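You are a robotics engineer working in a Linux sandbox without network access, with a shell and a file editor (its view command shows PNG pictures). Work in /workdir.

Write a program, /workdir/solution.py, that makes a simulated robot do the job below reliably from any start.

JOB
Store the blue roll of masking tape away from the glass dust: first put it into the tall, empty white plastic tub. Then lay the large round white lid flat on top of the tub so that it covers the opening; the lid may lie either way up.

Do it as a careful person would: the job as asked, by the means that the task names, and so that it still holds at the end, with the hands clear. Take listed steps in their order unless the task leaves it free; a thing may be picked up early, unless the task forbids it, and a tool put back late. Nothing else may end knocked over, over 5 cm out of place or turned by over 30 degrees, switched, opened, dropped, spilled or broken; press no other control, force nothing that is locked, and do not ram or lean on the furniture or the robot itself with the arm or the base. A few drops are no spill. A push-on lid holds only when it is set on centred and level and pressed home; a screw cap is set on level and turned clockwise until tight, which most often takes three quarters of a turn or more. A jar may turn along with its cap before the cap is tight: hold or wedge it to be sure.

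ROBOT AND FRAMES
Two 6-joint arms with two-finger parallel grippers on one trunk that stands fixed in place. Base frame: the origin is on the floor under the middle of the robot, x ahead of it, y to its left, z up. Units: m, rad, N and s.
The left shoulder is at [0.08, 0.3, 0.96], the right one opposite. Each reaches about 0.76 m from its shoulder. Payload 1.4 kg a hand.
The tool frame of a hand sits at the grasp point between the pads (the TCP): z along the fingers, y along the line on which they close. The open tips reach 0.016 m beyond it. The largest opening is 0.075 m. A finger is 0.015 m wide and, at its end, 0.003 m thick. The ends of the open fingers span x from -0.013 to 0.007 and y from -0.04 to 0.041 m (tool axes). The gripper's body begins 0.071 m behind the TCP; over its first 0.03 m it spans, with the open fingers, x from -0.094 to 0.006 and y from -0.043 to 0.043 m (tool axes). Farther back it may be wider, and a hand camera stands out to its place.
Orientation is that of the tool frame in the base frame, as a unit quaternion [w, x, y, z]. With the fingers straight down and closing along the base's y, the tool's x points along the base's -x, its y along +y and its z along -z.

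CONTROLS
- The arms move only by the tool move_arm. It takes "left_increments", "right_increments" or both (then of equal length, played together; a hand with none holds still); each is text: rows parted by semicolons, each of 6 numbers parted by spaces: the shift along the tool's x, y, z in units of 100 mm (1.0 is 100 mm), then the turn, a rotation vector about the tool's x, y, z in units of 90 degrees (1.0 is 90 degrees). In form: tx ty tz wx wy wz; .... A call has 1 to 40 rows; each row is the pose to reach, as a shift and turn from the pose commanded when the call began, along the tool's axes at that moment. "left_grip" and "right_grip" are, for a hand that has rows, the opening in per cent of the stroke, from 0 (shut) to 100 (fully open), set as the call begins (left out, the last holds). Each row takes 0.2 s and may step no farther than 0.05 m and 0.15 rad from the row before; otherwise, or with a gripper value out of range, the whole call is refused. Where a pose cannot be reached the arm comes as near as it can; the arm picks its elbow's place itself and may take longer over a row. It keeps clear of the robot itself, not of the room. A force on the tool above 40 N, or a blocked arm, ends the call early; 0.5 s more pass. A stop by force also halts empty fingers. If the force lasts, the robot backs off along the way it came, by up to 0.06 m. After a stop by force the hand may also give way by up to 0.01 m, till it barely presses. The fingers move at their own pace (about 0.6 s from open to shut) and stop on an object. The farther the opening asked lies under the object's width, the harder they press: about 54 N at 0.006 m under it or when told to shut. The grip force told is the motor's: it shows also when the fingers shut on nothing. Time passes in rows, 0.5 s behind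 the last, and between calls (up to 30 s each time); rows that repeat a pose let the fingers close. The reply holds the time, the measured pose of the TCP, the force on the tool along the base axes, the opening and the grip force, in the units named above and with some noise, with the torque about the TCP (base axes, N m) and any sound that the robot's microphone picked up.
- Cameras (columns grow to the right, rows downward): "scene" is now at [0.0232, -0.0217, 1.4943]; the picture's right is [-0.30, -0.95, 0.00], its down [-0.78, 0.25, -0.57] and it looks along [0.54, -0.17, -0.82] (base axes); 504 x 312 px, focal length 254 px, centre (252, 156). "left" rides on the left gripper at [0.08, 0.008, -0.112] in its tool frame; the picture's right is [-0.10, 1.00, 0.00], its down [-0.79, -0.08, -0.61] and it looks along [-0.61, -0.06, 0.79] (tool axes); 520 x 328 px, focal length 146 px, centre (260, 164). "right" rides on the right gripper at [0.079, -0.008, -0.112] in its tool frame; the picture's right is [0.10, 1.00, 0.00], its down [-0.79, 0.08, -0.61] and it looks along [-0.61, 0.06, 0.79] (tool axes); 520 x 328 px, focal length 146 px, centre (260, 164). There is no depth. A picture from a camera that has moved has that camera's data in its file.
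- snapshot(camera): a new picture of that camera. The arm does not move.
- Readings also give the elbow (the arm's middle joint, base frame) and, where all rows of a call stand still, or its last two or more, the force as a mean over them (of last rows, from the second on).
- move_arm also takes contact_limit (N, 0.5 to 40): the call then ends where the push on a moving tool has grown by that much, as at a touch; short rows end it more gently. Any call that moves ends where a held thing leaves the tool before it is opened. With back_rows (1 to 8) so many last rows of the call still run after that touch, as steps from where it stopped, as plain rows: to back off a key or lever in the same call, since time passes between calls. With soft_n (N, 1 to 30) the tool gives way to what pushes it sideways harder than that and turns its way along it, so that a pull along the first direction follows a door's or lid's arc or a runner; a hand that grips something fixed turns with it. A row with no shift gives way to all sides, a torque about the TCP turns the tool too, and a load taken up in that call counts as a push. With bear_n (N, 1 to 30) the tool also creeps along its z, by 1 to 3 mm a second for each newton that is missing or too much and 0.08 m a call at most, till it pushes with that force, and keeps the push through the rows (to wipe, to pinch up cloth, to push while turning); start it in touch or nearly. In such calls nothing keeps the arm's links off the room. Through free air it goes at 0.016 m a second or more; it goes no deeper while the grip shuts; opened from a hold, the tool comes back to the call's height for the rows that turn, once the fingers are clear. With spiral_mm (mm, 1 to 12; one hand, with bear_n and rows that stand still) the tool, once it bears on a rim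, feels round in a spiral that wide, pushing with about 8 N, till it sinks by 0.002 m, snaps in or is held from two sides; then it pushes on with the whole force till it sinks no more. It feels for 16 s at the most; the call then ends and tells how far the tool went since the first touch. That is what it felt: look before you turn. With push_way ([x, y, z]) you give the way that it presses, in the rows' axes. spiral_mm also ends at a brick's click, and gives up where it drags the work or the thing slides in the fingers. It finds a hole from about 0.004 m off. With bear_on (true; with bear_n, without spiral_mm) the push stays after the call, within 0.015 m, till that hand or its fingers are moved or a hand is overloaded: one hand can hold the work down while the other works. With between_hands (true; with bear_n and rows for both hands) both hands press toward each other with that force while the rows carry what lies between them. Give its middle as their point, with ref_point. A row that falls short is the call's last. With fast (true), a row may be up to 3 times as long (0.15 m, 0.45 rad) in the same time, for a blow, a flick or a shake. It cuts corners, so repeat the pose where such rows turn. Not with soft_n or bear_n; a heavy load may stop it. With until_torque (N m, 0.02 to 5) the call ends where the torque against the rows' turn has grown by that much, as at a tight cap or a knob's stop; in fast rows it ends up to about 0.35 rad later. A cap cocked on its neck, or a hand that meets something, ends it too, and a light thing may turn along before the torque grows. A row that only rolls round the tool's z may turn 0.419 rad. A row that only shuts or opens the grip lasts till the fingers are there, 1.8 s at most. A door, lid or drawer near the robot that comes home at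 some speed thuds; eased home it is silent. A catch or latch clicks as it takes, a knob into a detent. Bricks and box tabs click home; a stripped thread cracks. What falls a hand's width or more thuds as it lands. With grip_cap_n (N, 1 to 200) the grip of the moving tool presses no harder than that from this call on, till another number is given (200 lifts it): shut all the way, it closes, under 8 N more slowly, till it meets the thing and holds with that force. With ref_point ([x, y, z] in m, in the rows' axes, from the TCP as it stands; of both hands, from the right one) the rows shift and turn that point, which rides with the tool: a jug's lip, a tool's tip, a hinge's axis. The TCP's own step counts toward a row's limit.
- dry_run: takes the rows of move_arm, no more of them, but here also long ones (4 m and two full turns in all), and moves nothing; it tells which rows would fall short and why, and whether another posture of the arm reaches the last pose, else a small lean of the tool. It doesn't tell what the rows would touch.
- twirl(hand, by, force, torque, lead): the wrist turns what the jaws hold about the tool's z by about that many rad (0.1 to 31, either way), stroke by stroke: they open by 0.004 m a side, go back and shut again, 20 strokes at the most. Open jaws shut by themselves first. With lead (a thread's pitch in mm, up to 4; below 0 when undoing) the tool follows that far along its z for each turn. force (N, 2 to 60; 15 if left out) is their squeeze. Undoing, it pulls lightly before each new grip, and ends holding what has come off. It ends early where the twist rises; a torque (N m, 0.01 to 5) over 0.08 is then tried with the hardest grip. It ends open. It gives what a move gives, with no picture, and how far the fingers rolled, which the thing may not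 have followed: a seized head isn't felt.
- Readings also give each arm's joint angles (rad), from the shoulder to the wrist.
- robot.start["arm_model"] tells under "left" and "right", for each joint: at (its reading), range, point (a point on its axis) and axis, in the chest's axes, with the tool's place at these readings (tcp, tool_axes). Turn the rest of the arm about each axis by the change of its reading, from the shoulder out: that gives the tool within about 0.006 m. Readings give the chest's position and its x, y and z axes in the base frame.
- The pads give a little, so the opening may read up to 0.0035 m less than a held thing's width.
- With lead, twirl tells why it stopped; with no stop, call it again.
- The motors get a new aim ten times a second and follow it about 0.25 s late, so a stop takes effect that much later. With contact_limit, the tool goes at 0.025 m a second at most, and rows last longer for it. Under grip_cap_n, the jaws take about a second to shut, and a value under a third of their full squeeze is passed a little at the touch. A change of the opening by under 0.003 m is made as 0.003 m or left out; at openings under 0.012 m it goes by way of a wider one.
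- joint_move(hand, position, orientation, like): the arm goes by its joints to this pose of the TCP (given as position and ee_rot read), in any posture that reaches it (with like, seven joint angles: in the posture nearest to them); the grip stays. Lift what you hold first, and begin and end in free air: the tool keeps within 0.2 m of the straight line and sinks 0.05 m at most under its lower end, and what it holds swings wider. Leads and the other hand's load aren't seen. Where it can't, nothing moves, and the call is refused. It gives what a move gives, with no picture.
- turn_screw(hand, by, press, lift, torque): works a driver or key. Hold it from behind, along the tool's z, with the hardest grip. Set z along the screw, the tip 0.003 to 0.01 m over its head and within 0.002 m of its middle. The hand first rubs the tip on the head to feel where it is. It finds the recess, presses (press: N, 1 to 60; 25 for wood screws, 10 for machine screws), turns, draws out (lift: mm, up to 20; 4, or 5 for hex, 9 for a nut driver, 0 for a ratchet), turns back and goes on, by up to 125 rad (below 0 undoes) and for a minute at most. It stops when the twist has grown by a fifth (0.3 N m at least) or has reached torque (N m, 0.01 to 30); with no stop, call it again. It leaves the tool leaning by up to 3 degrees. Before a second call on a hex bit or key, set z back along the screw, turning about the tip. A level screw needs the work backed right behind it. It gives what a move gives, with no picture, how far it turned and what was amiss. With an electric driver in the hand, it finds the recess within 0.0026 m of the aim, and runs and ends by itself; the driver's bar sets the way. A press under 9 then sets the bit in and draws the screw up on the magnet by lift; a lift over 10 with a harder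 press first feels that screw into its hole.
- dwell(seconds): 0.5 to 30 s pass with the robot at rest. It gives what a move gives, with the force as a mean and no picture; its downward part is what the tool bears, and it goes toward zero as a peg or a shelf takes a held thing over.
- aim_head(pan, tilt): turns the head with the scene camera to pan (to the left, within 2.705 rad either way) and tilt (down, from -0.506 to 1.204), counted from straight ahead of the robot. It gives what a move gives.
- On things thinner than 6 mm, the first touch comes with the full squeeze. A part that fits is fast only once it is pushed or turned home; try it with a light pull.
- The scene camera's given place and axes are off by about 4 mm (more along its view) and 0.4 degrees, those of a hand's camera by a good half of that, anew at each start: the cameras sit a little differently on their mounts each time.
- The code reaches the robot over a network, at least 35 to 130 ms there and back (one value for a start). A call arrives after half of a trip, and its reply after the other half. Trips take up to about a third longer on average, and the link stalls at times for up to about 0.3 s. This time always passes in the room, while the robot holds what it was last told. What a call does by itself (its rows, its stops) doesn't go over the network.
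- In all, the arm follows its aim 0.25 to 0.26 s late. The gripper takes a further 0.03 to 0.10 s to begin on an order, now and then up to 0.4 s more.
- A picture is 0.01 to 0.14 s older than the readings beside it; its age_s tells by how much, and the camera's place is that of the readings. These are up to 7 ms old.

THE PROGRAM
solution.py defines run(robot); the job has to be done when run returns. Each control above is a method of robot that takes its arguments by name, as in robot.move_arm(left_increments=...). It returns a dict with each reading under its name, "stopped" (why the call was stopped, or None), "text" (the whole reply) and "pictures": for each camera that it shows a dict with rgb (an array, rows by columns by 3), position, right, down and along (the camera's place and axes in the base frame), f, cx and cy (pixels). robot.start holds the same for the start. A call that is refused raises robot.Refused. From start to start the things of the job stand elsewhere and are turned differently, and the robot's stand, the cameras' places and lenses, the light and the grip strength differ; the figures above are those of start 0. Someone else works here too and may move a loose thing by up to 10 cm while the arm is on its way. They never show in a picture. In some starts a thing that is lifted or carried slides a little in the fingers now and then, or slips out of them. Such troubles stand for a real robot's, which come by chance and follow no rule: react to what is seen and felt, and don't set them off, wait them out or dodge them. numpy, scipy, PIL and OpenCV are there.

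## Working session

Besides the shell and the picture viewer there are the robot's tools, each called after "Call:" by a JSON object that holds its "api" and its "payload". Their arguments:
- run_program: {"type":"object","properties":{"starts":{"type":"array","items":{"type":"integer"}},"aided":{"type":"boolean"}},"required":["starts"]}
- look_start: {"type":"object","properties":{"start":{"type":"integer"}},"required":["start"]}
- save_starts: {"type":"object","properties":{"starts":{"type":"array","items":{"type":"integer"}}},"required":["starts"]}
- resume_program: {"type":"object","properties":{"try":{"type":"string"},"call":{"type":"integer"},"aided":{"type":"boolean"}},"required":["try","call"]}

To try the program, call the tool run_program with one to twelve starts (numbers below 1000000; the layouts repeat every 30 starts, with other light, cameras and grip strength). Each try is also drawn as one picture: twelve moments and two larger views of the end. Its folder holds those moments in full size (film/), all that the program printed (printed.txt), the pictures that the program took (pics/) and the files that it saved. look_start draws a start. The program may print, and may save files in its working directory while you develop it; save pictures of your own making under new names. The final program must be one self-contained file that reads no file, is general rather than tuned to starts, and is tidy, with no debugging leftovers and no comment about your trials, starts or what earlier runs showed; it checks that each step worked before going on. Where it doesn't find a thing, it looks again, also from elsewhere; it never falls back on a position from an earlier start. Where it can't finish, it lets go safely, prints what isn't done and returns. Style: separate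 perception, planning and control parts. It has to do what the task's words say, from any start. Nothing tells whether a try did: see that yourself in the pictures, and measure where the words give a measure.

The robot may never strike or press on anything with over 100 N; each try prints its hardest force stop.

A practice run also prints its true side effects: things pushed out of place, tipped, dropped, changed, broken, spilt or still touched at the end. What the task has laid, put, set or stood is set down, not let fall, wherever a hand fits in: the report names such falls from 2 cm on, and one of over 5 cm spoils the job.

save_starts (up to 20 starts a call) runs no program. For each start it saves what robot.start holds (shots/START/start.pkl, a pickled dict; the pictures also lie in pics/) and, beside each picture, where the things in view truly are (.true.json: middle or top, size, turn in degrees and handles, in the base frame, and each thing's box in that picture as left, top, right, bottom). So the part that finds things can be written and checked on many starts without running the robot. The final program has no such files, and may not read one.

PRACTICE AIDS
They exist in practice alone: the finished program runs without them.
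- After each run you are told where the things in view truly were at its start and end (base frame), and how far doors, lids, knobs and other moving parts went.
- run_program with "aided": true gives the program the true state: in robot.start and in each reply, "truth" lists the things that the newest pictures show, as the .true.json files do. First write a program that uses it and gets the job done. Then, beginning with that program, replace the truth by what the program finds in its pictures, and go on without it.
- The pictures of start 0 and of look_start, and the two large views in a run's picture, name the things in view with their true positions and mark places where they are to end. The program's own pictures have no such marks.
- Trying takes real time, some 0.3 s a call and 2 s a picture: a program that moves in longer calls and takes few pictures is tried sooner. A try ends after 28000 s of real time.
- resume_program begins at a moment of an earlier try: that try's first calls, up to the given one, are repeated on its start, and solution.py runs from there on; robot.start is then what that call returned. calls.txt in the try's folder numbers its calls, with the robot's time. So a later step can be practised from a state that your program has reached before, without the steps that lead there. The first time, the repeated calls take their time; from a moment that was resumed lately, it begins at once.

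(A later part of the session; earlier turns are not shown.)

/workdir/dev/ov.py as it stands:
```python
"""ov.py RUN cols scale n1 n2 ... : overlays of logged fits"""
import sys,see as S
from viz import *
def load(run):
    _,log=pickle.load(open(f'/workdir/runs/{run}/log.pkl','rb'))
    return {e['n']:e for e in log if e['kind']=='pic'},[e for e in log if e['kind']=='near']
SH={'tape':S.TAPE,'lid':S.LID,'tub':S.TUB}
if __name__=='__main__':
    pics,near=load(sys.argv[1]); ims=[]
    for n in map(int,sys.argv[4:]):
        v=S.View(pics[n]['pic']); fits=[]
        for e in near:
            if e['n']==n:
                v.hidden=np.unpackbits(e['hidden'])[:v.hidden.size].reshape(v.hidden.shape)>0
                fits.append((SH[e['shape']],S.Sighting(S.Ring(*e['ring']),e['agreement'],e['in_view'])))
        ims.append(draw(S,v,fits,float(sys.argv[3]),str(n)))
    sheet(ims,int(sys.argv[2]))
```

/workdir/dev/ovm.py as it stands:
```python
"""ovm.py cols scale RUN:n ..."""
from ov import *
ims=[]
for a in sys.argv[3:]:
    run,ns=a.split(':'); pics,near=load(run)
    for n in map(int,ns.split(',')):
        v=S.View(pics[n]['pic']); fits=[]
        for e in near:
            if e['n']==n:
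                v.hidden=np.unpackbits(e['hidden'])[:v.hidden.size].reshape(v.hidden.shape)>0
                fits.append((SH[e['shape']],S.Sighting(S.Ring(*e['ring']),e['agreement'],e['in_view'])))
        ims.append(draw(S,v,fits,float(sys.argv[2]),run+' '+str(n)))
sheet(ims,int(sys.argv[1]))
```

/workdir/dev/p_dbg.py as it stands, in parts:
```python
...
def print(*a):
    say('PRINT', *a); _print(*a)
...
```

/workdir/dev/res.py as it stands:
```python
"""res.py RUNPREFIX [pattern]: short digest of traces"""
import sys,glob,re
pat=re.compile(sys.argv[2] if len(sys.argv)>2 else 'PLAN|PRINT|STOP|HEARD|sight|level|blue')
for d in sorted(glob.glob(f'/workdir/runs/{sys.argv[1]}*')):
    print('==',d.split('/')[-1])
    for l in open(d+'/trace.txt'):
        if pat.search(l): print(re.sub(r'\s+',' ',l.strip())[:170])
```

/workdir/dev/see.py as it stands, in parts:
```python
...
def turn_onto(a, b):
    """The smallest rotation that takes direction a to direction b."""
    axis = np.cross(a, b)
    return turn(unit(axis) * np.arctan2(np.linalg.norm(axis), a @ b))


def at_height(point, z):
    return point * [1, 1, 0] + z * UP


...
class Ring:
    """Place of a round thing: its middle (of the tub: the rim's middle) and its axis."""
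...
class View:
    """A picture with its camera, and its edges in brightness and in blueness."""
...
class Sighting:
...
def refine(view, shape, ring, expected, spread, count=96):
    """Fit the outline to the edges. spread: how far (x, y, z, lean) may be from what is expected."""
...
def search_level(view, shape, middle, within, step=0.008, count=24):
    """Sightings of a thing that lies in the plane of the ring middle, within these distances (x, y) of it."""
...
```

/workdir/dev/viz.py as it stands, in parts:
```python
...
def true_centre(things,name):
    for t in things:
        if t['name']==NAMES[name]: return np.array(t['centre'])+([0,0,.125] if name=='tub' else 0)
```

```bash
cd /workdir/dev; python3 res.py 014_start81 '.' | sed -n '/PLAN lid/,$p' | head -60; python3 res.py 014_ 'OFFSET \[| arc ' | uniq | head -30
```

```text
124.4 PLAN lid left [ 8.3 105.2 8.3] slant 45 at [391.1 173.4 760.8] carrier left [-0.7 0. -0.7] cost 1.3 2.9
126.7 grip left 37 w 0.0278 F [1.7, 0.8, 0.9]
131.3 move left to [391.1 173.4 870.8] err [-1.4 -2.2 0.5] [ 0.5 -0.3 0.3 -0.2 0.1 0.1] w 0.0278 F [-4.3, 2.3, 0.5]
131.3 pic 21 near lid score 0.84 agr 0.96 view 0.58 d [-9.7 6.9 -4.4] dlean 3.1
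131.3 sight lid [351.8 276.5 740.3] skew [-1.2 -2.8 0. ] err [ 0.8 3.5 -8.7]
133.5 move left to [387.8 177.6 802.1] err [-1.3 1.1 1.6] [ 0.1 -0.5 0.3 0.2 0.3 -0.4] w 0.0278 F [0.3, -1.8, 2.4]
133.5 pic 22 near lid score 0.86 agr 0.95 view 0.65 d [-4.9 -0.3 2.7] dlean 0.6
133.5 sight lid [346.4 276.7 743.9] skew [-0.7 -2.5 0. ] err [-4.6 3.7 -5.1]
134.9 move left to [382.4 177.8 780.6] err [-2.9 0.5 -1.6] [ 0.2 0.1 0.3 0.1 0. -0.3] w 0.0278 F [0.4, 0.0, 1.0]
134.9 pic 23 near lid score 0.83 agr 0.91 view 0.68 d [ 0.6 -1.1 -0.2] dlean 0.1
134.9 sight lid [347. 275.6 743.5] skew [-0.8 -2.5 0. ] err [-4. 2.6 -5.5]
136.2 move left to [383. 176.7 763.3] err [ 0.2 -0.7 -1. ] [ 0. 0.3 -0. -0.2 -0. 0.3] w 0.0278 F [-1.8, 2.6, 1.3]
137.4 move left to [383. 176.7 755.3] err [-1.2 1.2 -0.4] [-0.1 -0.1 0.5 -0.5 -0. -0.1] w 0.0278 F [0.3, -0.5, 2.5]
138.5 grip left 0 w 0.0043 F [-0.1, 0.2, 1.0]
140.9 move left to [381.8 178.2 855. ] err [ 2.5 -0.4 -1.8] [-0.2 0.6 -0. -0.9 -0.1 0.1] w 0.0041 F [-0.5, 0.1, -2.2]
140.9 pic 24 near lid score 0.78 agr 0.90 view 0.56 d [ 0.3 -1.7 1.9] dlean 0.9
140.9 hold lid [ 7.2 103.6 6.7] [-71. -1.5 -70.4] truth [350. 272. 848.]
147.2 move left to [ 604.5 107. 1020.6] err [-1.9 -3. 1.3] [ 0.4 2.6 -5.7 3.7 0.2 0.3] w 0.0041 F [4.4, -1.4, 2.7]
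147.2 pic 25 near lid score 0.77 agr 0.90 view 0.55 d [ 0.7 -2. 0.4] dlean 0.3
147.2 hold lid [ 5.6 103.1 8. ] [-70.7 -1.8 -70.7] truth [ 686. 156. 1016.]
147.2 pic 25 near tub score 0.74 agr 0.83 view 0.61 d [-2.6 3.4 -8.6] dlean 2.8
147.2 sight tub [598.3 46.1 980.8] skew [ 0.4 -2.8 0. ] err [ 0.3 1.1 -9.2]
150.3 move left to [ 529.8 18.8 1041.2] err [-3.5 -0.9 -5.8] [ 0.1 -0.5 2.1 -0.6 -0.5 0.1] w 0.0043 F [-1.1, 0.3, -1.0]
150.3 pic 26 near lid score 0.84 agr 0.97 view 0.55 d [0.2 0.5 0.2] dlean 0.5
150.3 hold lid [ 5.7 103.5 7.6] [-71.3 -1.7 -70.1] truth [ 614. 63. 1023.]
150.3 pic 26 arc [ 5. -4.5 -0.2] agr 0.76 view 0.27
152.2 move left to [ 512.8 -8.4 1013. ] err [-0.1 0.7 -0.9] [-0. -0.1 0.4 -0.2 0. -0. ] w 0.0043 F [5.7, -2.5, 1.8]
152.2 pic 27 near lid score 0.84 agr 0.97 view 0.55 d [-0.4 0.3 -0.1] dlean 0.1
152.2 hold lid [ 6.1 103.3 7.4] [-71.4 -1.7 -70. ] truth [ 600. 38. 1002.]
153.8 move left to [ 513.2 -8.6 1001.1] err [ 1.9 -1.1 6.5] [ 0.1 -0.3 -0.4 -0.3 0.2 -0. ] w 0.0043 F [6.8, -3.2, 3.4]
155.8 grip left 21 w 0.0151 F [0.7, -0.5, 0.4]
157.1 move left to [ 515.1 -9.8 1057.6] err [-1. -1.2 4.5] [ 0.2 -1.3 1.7 -1.4 -0. -0.1] w 0.0151 F [-0.4, 1.4, 0.7]
164.5 move left to [ 150.7 533. 1070. ] err [-0.7 -1.6 0.8] [-0. -0.7 0.4 -0.2 0. 0.1] w 0.0151 F [1.5, 2.4, 2.0]
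164.5 pic 28 top lid
164.5 body [1.8 0.1 0. ]
164.5 OFFSET [ 7.6 -9.6 0. ] true [ 5. -9. 999.]
164.5 PRINT Setback: no arm reaches the lid.
166.1 move left to [ 150.7 533. 1070. ] err [ 0.4 -0.4 0.2] [ 0.3 0.2 -0.2 0.2 0.2 0. ] w 0.0151 F [-1.5, -1.5, -3.2]
167.1 move right to [ 150.7 -533. 1070. ] err [ 0.7 0.7 -0.8] [ 0.1 -0.1 0.3 -0.1 -0.1 0.5] w 0.0302 F [-1.9, 0.4, -1.4]
167.1 pic 29 top lid
167.1 body [1.3 0. 0. ]
167.1 OFFSET [ 7.7 -9.7 0. ] true [ 5. -9. 999.]
167.1 pic 29 top lid
167.1 body [1.3 0. 0. ]
167.1 OFFSET [ 7.7 -9.7 0. ] true [ 5. -9. 999.]
167.1 PRINT Setback: no arm reaches the lid.
168.7 move left to [ 150.7 533. 1070. ] err [ 0.3 -0.8 -0.5] [ 0.3 -0.2 0.3 -0.2 0.2 0. ] w 0.0151 F [0.2, 2.7, 2.2]
169.7 move right to [ 150.7 -533. 1070. ] err [-1. 0.2 -0.1] [-0.2 -0. -0. 0.2 0. -0.1] w 0.0302 F [-0.2, 2.3, -3.2]
169.7 pic 30 top lid
169.7 body [1.6 0. 0. ]
169.7 OFFSET [ 7.7 -9.7 0. ] true [ 5. -9. 999.]
169.7 pic 30 top lid
169.7 body [1.6 0. 0. ]
169.7 OFFSET [ 7.7 -9.7 0. ] true [ 5. -9. 999.]
169.7 PRINT Setback: no arm reaches the lid.
171.3 move left to [ 150.7 533. 1070. ] err [-0.9 -0.5 -1. ] [-0. 0.2 0. 0.2 0.1 -0.1] w 0.0151 F [0.4, -2.9, -2.8]
172.3 move right to [ 150.7 -533. 1070. ] err [ 1.4 -0.3 -0.2] [ 0.5 0.1 -0. -0.1 0.4 0.6] w 0.0302 F [-0.8, -0.8, 1.1]
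172.3 pic 31 top lid
172.3 body [1.6 0.1 0. ]
172.3 OFFSET [ 7.6 -9.7 0. ] true [ 5. -9. 999.]
== 014_start35
125.1 pic 19 arc [ 3.1 -2.5 0.1] agr 0.72 view 0.38
135.9 OFFSET [ 5.8 -1.3 0. ] true [ 5. -1. 999.]
153.8 pic 26 arc [ 0.1 -1.1 -0.1] agr 0.91 view 0.33
165.1 OFFSET [ 2. -4. 0.] true [ 1. -3. 999.]
== 014_start52
124.6 pic 19 arc [-5.2 5.3 0.2] agr 0.87 view 0.35
133.4 OFFSET [ 3.9 -4.4 0. ] true [ 3. -4. 999.]
148.0 pic 26 arc [ 2.1 -2.1 -0.2] agr 0.88 view 0.40
156.8 OFFSET [ 3.6 -1.2 0. ] true [ 3. 0. 999.]
== 014_start57
117.5 pic 19 arc [ 5.2 -12.8 0.3] agr 0.66 view 0.38
127.9 OFFSET [ 8.3 -3. 0. ] true [ 7. -3. 999.]
143.3 pic 26 arc [1. 4.9 0.3] agr 0.94 view 0.35
153.2 OFFSET [2.3 3.2 0. ] true [ 0. 4. 999.]
== 014_start58
128.8 pic 19 arc [ 1.1 -0.8 -0. ] agr 0.83 view 0.40
139.5 OFFSET [ 1.6 -1.4 0. ] true [ 0. 0. 999.]
== 014_start79
120.1 pic 19 arc [-17.8 -1. -1.5] agr 0.57 view 0.29
131.9 OFFSET [-7.6 1. 0. ] true [-10. 2. 999.]
149.4 pic 26 arc [ 0.3 3.4 -0.1] agr 0.84 view 0.32
161.2 OFFSET [0.6 3.6 0. ] true [ -1. 4. 999.]
== 014_start81
150.3 pic 26 arc [ 5. -4.5 -0.2] agr 0.76 view 0.27
164.5 OFFSET [ 7.6 -9.6 0. ] true [ 5. -9. 999.]
167.1 OFFSET [ 7.7 -9.7 0. ] true [ 5. -9. 999.]
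169.7 OFFSET [ 7.7 -9.7 0. ] true [ 5. -9. 999.]
172.3 OFFSET [ 7.6 -9.7 0. ] true [ 5. -9. 999.]
175.1 OFFSET [ 7.6 -9.7 0. ] true [ 5. -9. 999.]
```

View /workdir/runs/014_start81/film.png

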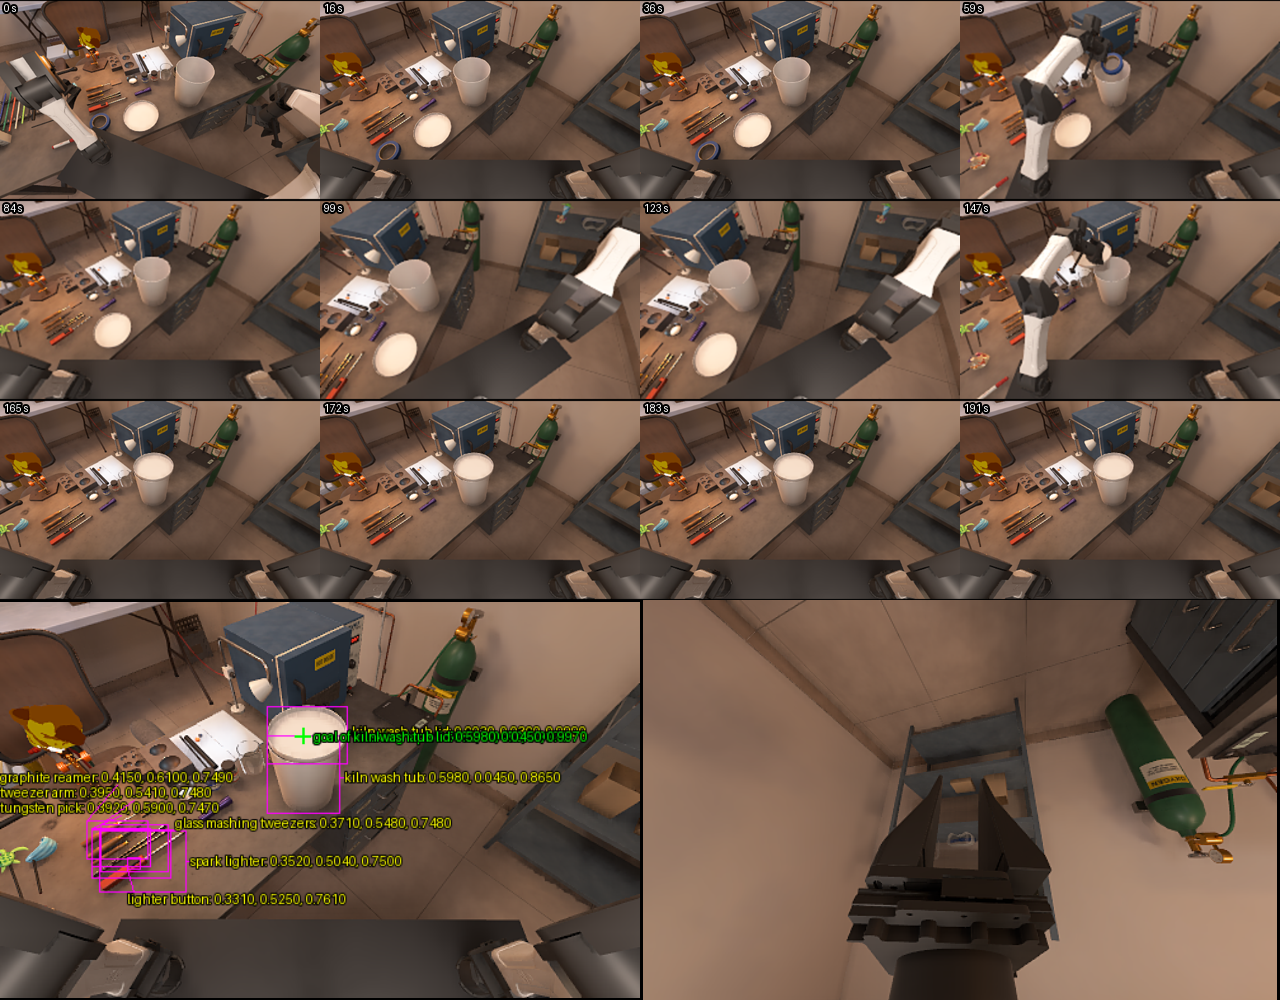

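```bash
cd /workdir/dev; python3 ovm.py 2 1.8 014_start79:18,19 014_start57:18,19 014_start81:25,26; python3 res.py 014_start79 '.' | sed -n '/pic 18 /,/OFFSET/p';  python3 res.py 014_start57 '.' | sed -n '/pic 18 /,/OFFSET/p'
```

```text
117.0 pic 18 near lid score 0.73 agr 0.82 view 0.62 d [-0.5 -3.9 -0.3] dlean 0.3
117.0 hold lid [ 3.5 101.5 15.3] [-71.7 0.4 -69.7] truth [ 599. -4. 1039.]
117.0 pic 18 near tub score 0.74 agr 0.79 view 0.76 d [14.9 -0.1 20.3] dlean 5.8
117.0 sight tub [ 628.9 -155. 1009.4] skew [-3.2 4.9 0. ] err [11.9 -1. 19.4]
120.1 move right to [ 601.8 -222.9 1071.2] err [ -1.4 0.8 -13.3] [ 0.2 1.2 0. 1. 0.2 -0.1] w 0.0018 F [4.7, 1.6, 1.9]
120.1 pic 19 near lid score 0.85 agr 0.95 view 0.62 d [1.1 0.5 0.3] dlean 0.1
120.1 hold lid [ 2.6 102.2 15.8] [-71.6 0.2 -69.8] truth [ 621. -120. 1040.]
120.1 pic 19 arc [-17.8 -1. -1.5] agr 0.57 view 0.29
122.0 move right to [ 584. -255. 1043.1] err [ 0.1 -0.2 0.7] [-0.1 -0.4 0.7 -0.8 -0.1 0.2] w 0.0018 F [3.4, 1.3, 0.7]
122.0 pic 20 near lid score 0.83 agr 0.93 view 0.63 d [-1. 0.4 -0.3] dlean 0.1
122.0 hold lid [ 3.5 102.3 15.2] [-71.7 0.4 -69.7] truth [ 605. -153. 1028.]
123.8 move right to [ 585. -255.4 1031.3] err [0.5 0.1 0.3] [ 0. -0.2 0.5 -0.7 -0. -0.1] w 0.0018 F [1.2, 0.0, 0.3]
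125.0 grip right 21 w 0.0159 F [-2.8, 0.7, -2.2]
126.3 move right to [ 585.6 -255.3 1081.6] err [1.4 0.2 6.2] [-0. -0.6 0.2 -1. 0. 0. ] w 0.0159 F [-6.6, -1.1, -3.7]
131.9 move right to [ 150.6 -533.1 1070. ] err [ 1.7 -1.5 -0.9] [ 0.3 0.4 -0. -0.3 0.1 -0.1] w 0.0159 F [2.1, -1.2, 0.8]
131.9 pic 21 top lid
131.9 body [-1.7 0.2 0. ]
131.9 OFFSET [-7.6 1. 0. ] true [-10. 2. 999.]
114.4 pic 18 near lid score 0.76 agr 0.89 view 0.55 d [-0.9 -0.1 0.9] dlean 0.1
114.4 hold lid [ 11.4 102.2 5.3] [-50.1 -0.3 -86.5] truth [ 479. -164. 1039.]
114.4 pic 18 near tub score 0.77 agr 0.88 view 0.59 d [ 7.2 5.7 12.6] dlean 6.1
114.4 sight tub [ 484.3 -312.9 1000.5] skew [-1.4 5.9 0. ] err [ 0.3 3.1 10.5]
117.5 move right to [ 455.9 -379.4 1060.1] err [-0.8 -0.6 -1.6] [-0.1 0.3 -0.2 0.4 0.1 -0. ] w 0.002 F [3.9, 0.2, 2.7]
117.5 pic 19 near lid score 0.82 agr 0.96 view 0.54 d [ 0.6 -0.7 -0.3] dlean 0.1
117.5 hold lid [ 10.9 101.7 5.9] [-49.9 -0.2 -86.7] truth [ 483. -278. 1034.]
117.5 pic 19 arc [ 5.2 -12.8 0.3] agr 0.66 view 0.38
120.0 move right to [ 460.8 -423.4 1032.3] err [-0.1 -0.5 0. ] [-0.1 0. -0. 0. -0.2 -0.3] w 0.002 F [-1.3, 1.4, 0.6]
120.0 pic 20 near lid score 0.83 agr 0.97 view 0.54 d [ 0.6 -0.1 -0. ] dlean 0.1
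120.0 hold lid [ 10.5 101.7 6.3] [-49.9 -0.1 -86.7] truth [ 489. -318. 1010.]
121.8 move right to [ 460.2 -423.3 1020.3] err [1.9 0.6 6.4] [ 0.1 -0.7 -0.2 -0.5 -0. -0. ] w 0.002 F [5.8, -2.0, 5.9]
123.0 grip right 21 w 0.016 F [3.2, -1.4, 2.7]
124.3 move right to [ 462.1 -422.7 1076.7] err [ 2. -0.7 2. ] [-0.1 -0.1 0. -0.6 -0.2 0.4] w 0.016 F [-3.9, 1.6, -4.1]
127.9 move right to [ 150.7 -533. 1070. ] err [-0.9 0.1 -1.5] [-0.4 0.1 0.2 -0. -0.5 -0.9] w 0.016 F [0.3, -1.8, 2.9]
127.9 pic 21 top lid
127.9 body [0.1 0.2 0. ]
127.9 OFFSET [ 8.3 -3. 0. ] true [ 7. -3. 999.]
```

View /workdir/pics/m.png

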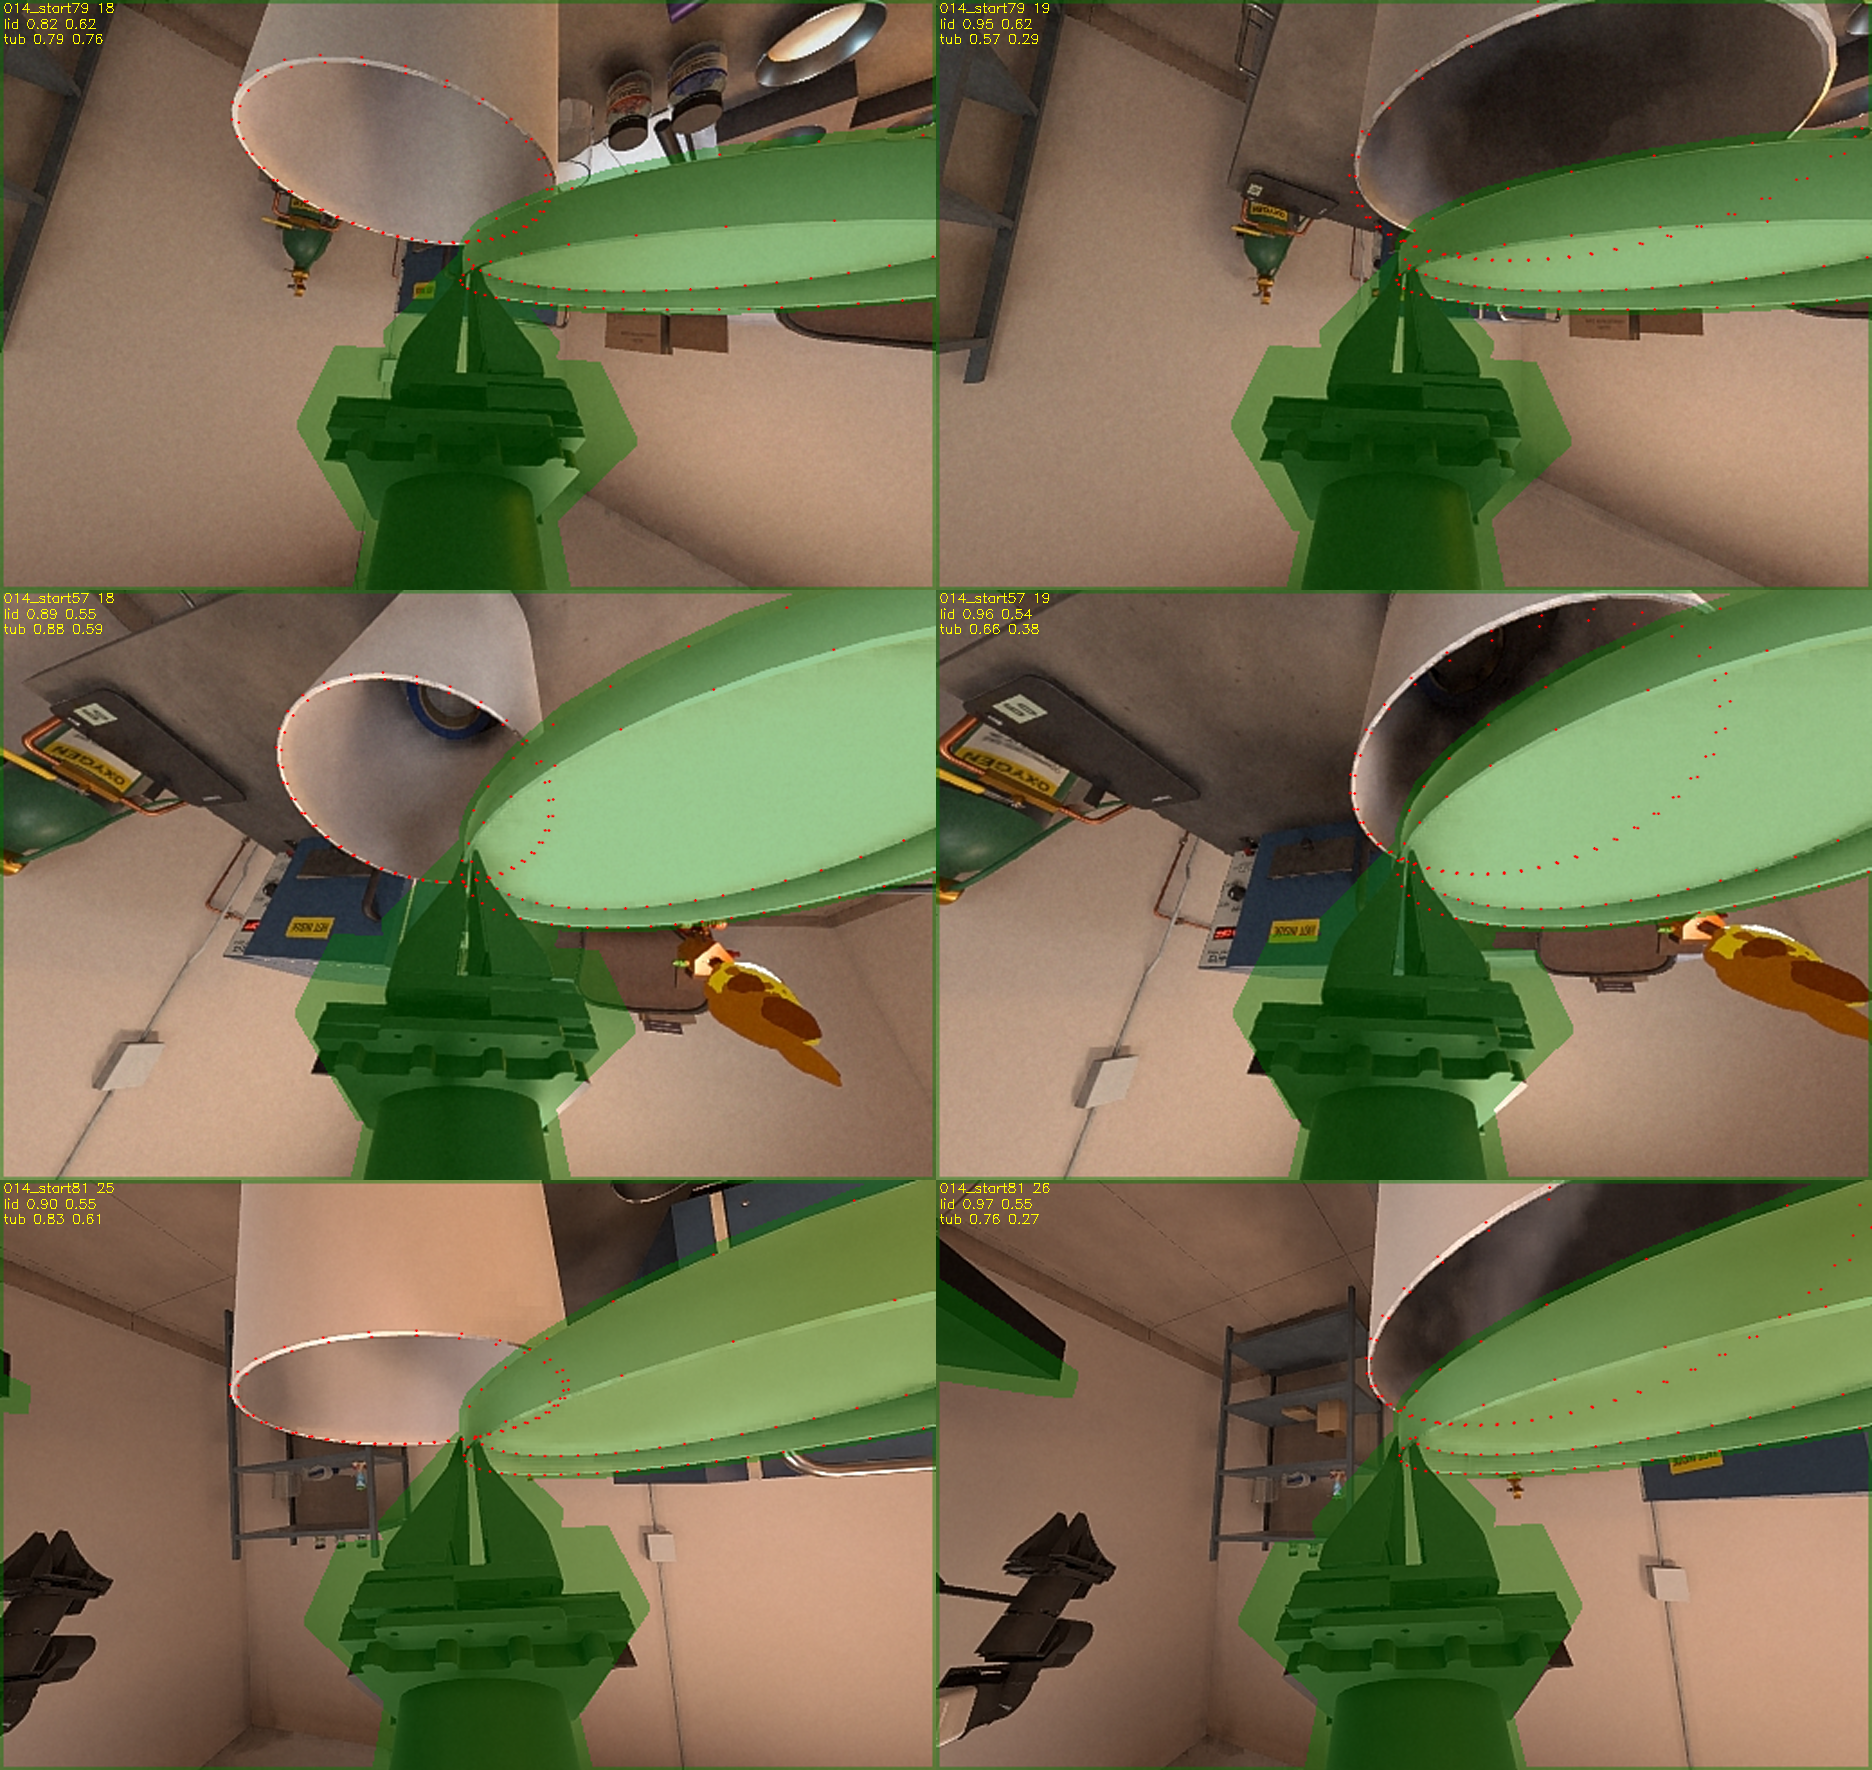

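```bash
cd /workdir/dev; cat > t22.py <<'E'
import see as S,glob,sys
from ov import *
from multiprocessing import Pool
np.set_printoptions(precision=1,suppress=True,linewidth=200)
def arc_free(view,expected,sz,sl,heights):
    fits=[]
    for h in heights:
        mid=S.Ring(expected.centre+h*expected.axis,expected.axis)
        fits+=S.search_level(view,S.TUB,mid,(.02,.02),.0015,64)[:3]
    fits=[f for f in fits if f.in_view>.07]
    if not fits: return None
    out=[]
    for f in sorted(fits,key=lambda f:-f.agreement)[:4]:
        for _ in range(2): f=S.refine(view,S.TUB,f.ring,expected,(.02,.02,sz,sl),256)
        out.append(f)
    return max(out,key=lambda f:f.agreement)
V={'old':None,'z':(.008,.001,(-.01,0,.01)),'zl':(.008,.015,(-.01,0,.01)),'zl2':(.004,.008,(-.01,0,.01)),'zl3':(.015,.03,(-.01,0,.01))}
def one(run):
    try: pics,near=load(run.split('/')[-1])
    except Exception: return []
    out=[]
    for e in near:
        if e['shape']=='tub' and e['shift']==0:
            l=[x for x in near if x['n']==e['n'] and x['shape']=='lid']
            p=pics[e['n']]; v=S.View(p['pic']); v.hidden=np.unpackbits(e['hidden'])[:v.hidden.size].reshape(v.hidden.shape)>0
            tl,tt=true_centre(p['truth'],'lid'),true_centre(p['truth'],'tub')
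            if tl is None or tt is None or not l: continue
            tt=S.at_height(tt,.99); ex=S.Ring(*e['expected']); lid=l[0]['ring'][0]; row=[]
            for k,a in V.items():
                if a is None: f=S.Sighting(S.Ring(*e['ring']),e['agreement'],e['in_view'])
                else: f=arc_free(v,ex,*a)
                if f is None: row.append((0,np.full(3,np.nan),0)); continue
                sk=S.turn_onto(f.ring.axis,S.UP)
                row.append((f.agreement,(sk@(f.ring.centre-lid)-(tt-tl))*1000,np.degrees(np.arccos(min(1,f.ring.axis@ex.axis)))))
            out.append((run[14:],e['n'],e['in_view'],row))
    return out
if __name__=='__main__':
    R=sum(Pool(2).map(one,sorted(glob.glob('/workdir/runs/01[1-9]*'))),[])
    for run,n,iv,row in R: print(run,n,'%.2f'%iv,' | '.join('%.2f %s %.1f'%r for r in row))
    for i,k in enumerate(V):
        E=np.array([r[3][i][1] for r in R]); h=np.hypot(E[:,0],E[:,1])
        print(k,'flat mean %.1f max %.1f'%(np.nanmean(h),np.nanmax(h)),'z mean %.1f sd %.1f max %.1f'%(np.nanmean(E[:,2]),np.nanstd(E[:,2]),np.nanmax(abs(E[:,2]))),'xy mean',np.nanmean(E[:,:2],0),'agr %.2f'%np.mean([r[3][i][0] for r in R]))
E
time python3 t22.py
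```

```text
012_start1 21 0.00 0.00 [-5.9 -4.2 -1.5] 0.0 | 0.00 [nan nan nan] 0.0 | 0.00 [nan nan nan] 0.0 | 0.00 [nan nan nan] 0.0 | 0.00 [nan nan nan] 0.0
012_start1 24 0.08 0.94 [ 1.3  0.7 -2.1] 0.0 | 0.97 [ 3.8  1.4 -6.7] 0.0 | 0.97 [ 3.8  1.4 -6.7] 0.0 | 0.95 [ 2.4  1.  -4.1] 0.0 | 0.97 [ 5.5  1.8 -9.6] 0.3
012_start16 18 0.27 0.79 [-0.2 -0.5  0.2] 0.0 | 0.83 [ 0.8 -0.3 -1.5] 0.0 | 0.83 [ 1.  -0.3 -1.9] 0.4 | 0.82 [ 0.7 -0.3 -1.4] 0.1 | 0.84 [ 1.7 -0.3 -3.2] 1.0
012_start17 18 0.36 0.76 [-1.5  0.2  2.8] 0.0 | 0.80 [ 0.5  0.7 -0.8] 0.0 | 0.83 [ 0.5  1.3 -1.3] 1.7 | 0.81 [ 0.2  0.9 -0.5] 0.9 | 0.84 [ 1.3  1.7 -2.9] 2.5
012_start18 18 0.16 0.89 [-0.7  1.4  0.3] 0.0 | 0.90 [ 1.   1.  -2.4] 0.0 | 0.90 [ 1.2  1.  -2.9] 0.0 | 0.90 [ 0.5  1.1 -1.5] 0.0 | 0.90 [ 1.8  1.1 -3.9] 0.4
012_start20 18 0.35 0.80 [-0.1  0.1 -0.1] 0.0 | 0.86 [ 2.1  0.5 -3.1] 0.0 | 0.88 [ 2.6  0.9 -4.2] 1.0 | 0.87 [ 2.1  0.7 -3.3] 0.6 | 0.88 [ 3.5  1.1 -5.9] 1.8
012_start21 21 0.20 0.84 [ 1.8 -3.9 -4.7] 0.0 | 0.87 [-0.8 -1.  -1.6] 0.0 | 0.88 [ 0.6 -2.  -3.6] 0.7 | 0.89 [-0.1 -1.6 -2.6] 0.3 | 0.88 [ 3.2 -3.7 -7.4] 2.1
012_start21 32 0.15 0.89 [-1.2  0.   0.3] 0.0 | 0.88 [ 0.5 -3.4 -2.8] 0.0 | 0.87 [ 1.1 -4.  -3.9] 0.4 | 0.88 [ 0.3 -2.9 -2.4] 0.1 | 0.91 [ 3.1 -5.8 -7.7] 1.6
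012_start22 18 0.19 0.92 [ 0.1  0.  -1. ] 0.0 | 0.92 [ 1.7 -0.8 -3.9] 0.0 | 0.93 [ 1.8 -0.8 -4.2] 0.2 | 0.92 [ 1.6 -0.8 -3.8] 0.0 | 0.87 [ 3.4 -1.4 -7. ] 0.9
012_start9 21 0.18 0.90 [-0.1  0.4 -0.6] 0.0 | 0.91 [ 1.   0.2 -2.3] 0.0 | 0.90 [ 1.2  0.3 -2.7] 0.3 | 0.91 [ 0.7  0.2 -1.9] 0.1 | 0.90 [ 2.5  0.5 -5.2] 1.1
013_start22 26 0.35 0.87 [ 2.1 -0.3 -1.9] 0.0 | 0.88 [ 2.3 -0.3 -2.5] 0.0 | 0.89 [ 2.7 -0.5 -3.4] 0.7 | 0.88 [ 2.5 -0.5 -2.9] 0.4 | 0.88 [ 2.8 -0.5 -3.7] 0.9
013_start22 33 0.39 0.88 [ 2.7 -0.7  0. ] 0.0 | 0.89 [ 2.6 -0.7  0.3] 0.0 | 0.89 [ 3.  -0.8 -0.5] 0.7 | 0.89 [ 2.7 -0.7  0.2] 0.3 | 0.89 [ 3.2 -0.7 -1. ] 1.0
013_start22 40 0.38 0.89 [ 2.1 -0.3 -0.5] 0.0 | 0.91 [ 2.1 -0.3 -0.4] 0.0 | 0.90 [1.7 0.1 0.6] 0.8 | 0.90 [1.8 0.  0.4] 0.4 | 0.90 [ 2.4 -0.  -1. ] 1.1
013_start23 19 0.39 0.71 [ 1.7 -1.2 -2.4] 0.1 | 0.88 [-0.5 -0.3  2. ] 0.0 | 0.90 [0.  0.1 0.3] 0.7 | 0.90 [-0.2 -0.1  0.9] 0.5 | 0.90 [ 0.4  0.3 -0.9] 1.2
013_start24 23 0.40 0.87 [-0.2  0.5  1.7] 0.0 | 0.87 [-0.3  0.6  1.9] 0.0 | 0.87 [0.4 0.4 0.3] 0.5 | 0.87 [0.2 0.3 0.8] 0.3 | 0.88 [ 1.   0.3 -1.3] 1.1
013_start25 19 0.41 0.85 [ 0.5 -0.   1.7] 0.0 | 0.85 [ 0.5 -0.   1.7] 0.0 | 0.88 [ 1.3  0.4 -0.8] 1.0 | 0.88 [ 1.   0.2 -0. ] 0.7 | 0.89 [ 1.6  0.6 -1.8] 1.5
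013_start27 28 0.41 0.59 [ 0.5 -0.7  0.2] 0.1 | 0.83 [-2.1 -0.2  5.7] 0.0 | 0.86 [-1.7  0.1  4.1] 1.1 | 0.86 [-1.8 -0.   4.5] 0.8 | 0.86 [-0.6  0.3  1.1] 1.9
013_start27 35 0.37 0.85 [ 0.7  1.1 -1.2] 0.0 | 0.85 [ 0.5  1.1 -0.8] 0.0 | 0.88 [ 0.6  0.8 -0.4] 0.8 | 0.87 [ 0.5  0.9 -0.5] 0.5 | 0.87 [ 0.7  0.8 -0.7] 1.0
013_start27 42 0.36 0.87 [-0.2  1.2 -0.8] 0.0 | 0.88 [-0.2  1.2 -0.6] 0.0 | 0.89 [-0.1  1.  -0.5] 0.6 | 0.89 [-0.2  1.1 -0.5] 0.4 | 0.89 [-0.   1.  -0.7] 0.8
013_start28 36 0.34 0.83 [-0.4 -0.4 -2.1] 0.0 | 0.86 [-1.6  0.6 -0. ] 0.0 | 0.88 [-0.6  0.6 -2.4] 0.9 | 0.87 [-0.7  0.4 -1.9] 0.7 | 0.88 [-0.6  0.7 -2.4] 1.0
013_start29 28 0.31 0.88 [-1.6  0.6  0.4] 0.0 | 0.92 [-2.9 -0.5  2.9] 0.0 | 0.93 [-2.5 -0.7  1.7] 0.6 | 0.92 [-2.7 -0.6  2.3] 0.2 | 0.94 [-1.7 -1.  -0.5] 1.5
013_start49 22 0.49 0.70 [-0.2 -0.7  1.3] 0.1 | 0.70 [-0.5 -0.8  1.7] 0.0 | 0.75 [ 0.2 -0.  -0.2] 1.0 | 0.75 [ 0.1 -0.1  0. ] 0.9 | 0.76 [ 0.2 -0.1 -0.2] 1.0
014_start35 19 0.38 0.72 [ 2.3 -1.1 -3.4] 0.1 | 0.91 [-0.6 -0.   0.9] 0.0 | 0.93 [ 0.4  0.9 -2.5] 1.4 | 0.92 [-0.3  0.3 -0.4] 0.5 | 0.94 [ 0.8  1.2 -3.6] 2.0
014_start35 26 0.33 0.91 [ 1.  -0.1 -1.3] 0.0 | 0.91 [ 1.  -0.  -1.3] 0.0 | 0.92 [ 1.5 -0.4 -2.7] 0.8 | 0.92 [ 1.2 -0.2 -1.8] 0.3 | 0.93 [ 2.  -0.6 -3.7] 1.3
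014_start52 19 0.35 0.87 [ 2.7 -1.2 -0.8] 0.0 | 0.88 [ 3.  -1.3 -1.5] 0.0 | 0.88 [ 3.3 -1.1 -2.2] 0.4 | 0.88 [ 3.1 -1.2 -1.9] 0.2 | 0.88 [ 3.4 -1.1 -2.5] 0.6
014_start52 26 0.40 0.88 [ 2.3 -0.7  0.2] 0.0 | 0.88 [ 2.2 -0.6  0.3] 0.0 | 0.88 [ 2.5 -0.5 -0.3] 0.4 | 0.88 [ 2.4 -0.7 -0.1] 0.1 | 0.88 [ 2.6 -0.5 -0.7] 0.6
014_start57 19 0.38 0.66 [ 4.5 -5.3 -2.8] 0.0 | 0.92 [-2.7 -0.2  5.6] 0.0 | 0.92 [-2.5  0.   4.7] 0.4 | 0.92 [-2.6 -0.   5. ] 0.3 | 0.93 [-1.   0.1  0.4] 1.7
014_start57 26 0.35 0.94 [-0.7  0.6 -0.9] 0.0 | 0.94 [-0.7  0.6 -1. ] 0.0 | 0.95 [-0.4  0.6 -1.5] 0.5 | 0.95 [-0.6  0.5 -1. ] 0.3 | 0.95 [-0.2  0.7 -2.1] 0.7
014_start58 19 0.40 0.83 [-1.5  0.5  1. ] 0.0 | 0.84 [-1.8  0.6  1.5] 0.0 | 0.86 [-0.3  0.6 -1.6] 1.1 | 0.83 [-1.7  0.6  1.4] 0.2 | 0.86 [ 0.   0.7 -2.5] 1.5
014_start79 19 0.29 0.57 [-11.8   1.2  16.1] 0.0 | 0.58 [-1.9 -0.   3.6] 0.0 | 0.78 [-1.   0.1  1.1] 2.5 | 0.75 [-0.5  0.5 -0.1] 2.2 | 0.78 [-0.9  0.1  0.9] 2.7
014_start79 26 0.32 0.84 [-2.3  1.1  0.1] 0.0 | 0.85 [-1.1  0.6 -1. ] 0.0 | 0.89 [-1.8  0.8 -0.5] 0.9 | 0.89 [-2.   0.8 -0.2] 0.7 | 0.89 [-1.8  0.9 -0.6] 1.0
014_start81 26 0.27 0.76 [ 2.4 -7.8 -8.7] 0.0 | 0.85 [ 0.8 -1.9 -4.4] 0.0 | 0.88 [ 2.5 -4.5 -8.5] 1.1 | 0.86 [ 1.5 -3.2 -6.2] 0.4 | 0.90 [  4.9  -7.1 -14. ] 3.0
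old flat mean 2.4 max 11.9 z mean -0.3 sd 3.6 max 16.1 xy mean [ 0.  -0.6] agr 0.80
z flat mean 1.7 max 4.0 z mean -0.3 sd 2.7 max 6.7 xy mean [ 0.3 -0.1] agr 0.84
zl flat mean 1.9 max 5.1 z mean -1.5 sd 2.6 max 8.5 xy mean [ 0.7 -0.1] agr 0.86
zl2 flat mean 1.6 max 3.5 z mean -0.8 sd 2.3 max 6.2 xy mean [ 0.4 -0.1] agr 0.85
zl3 flat mean 2.4 max 8.6 z mean -3.0 sd 3.3 max 14.0 xy mean [ 1.5 -0.3] agr 0.86
real	0m17.256s
user	0m30.491s
sys	0m0.425s
```

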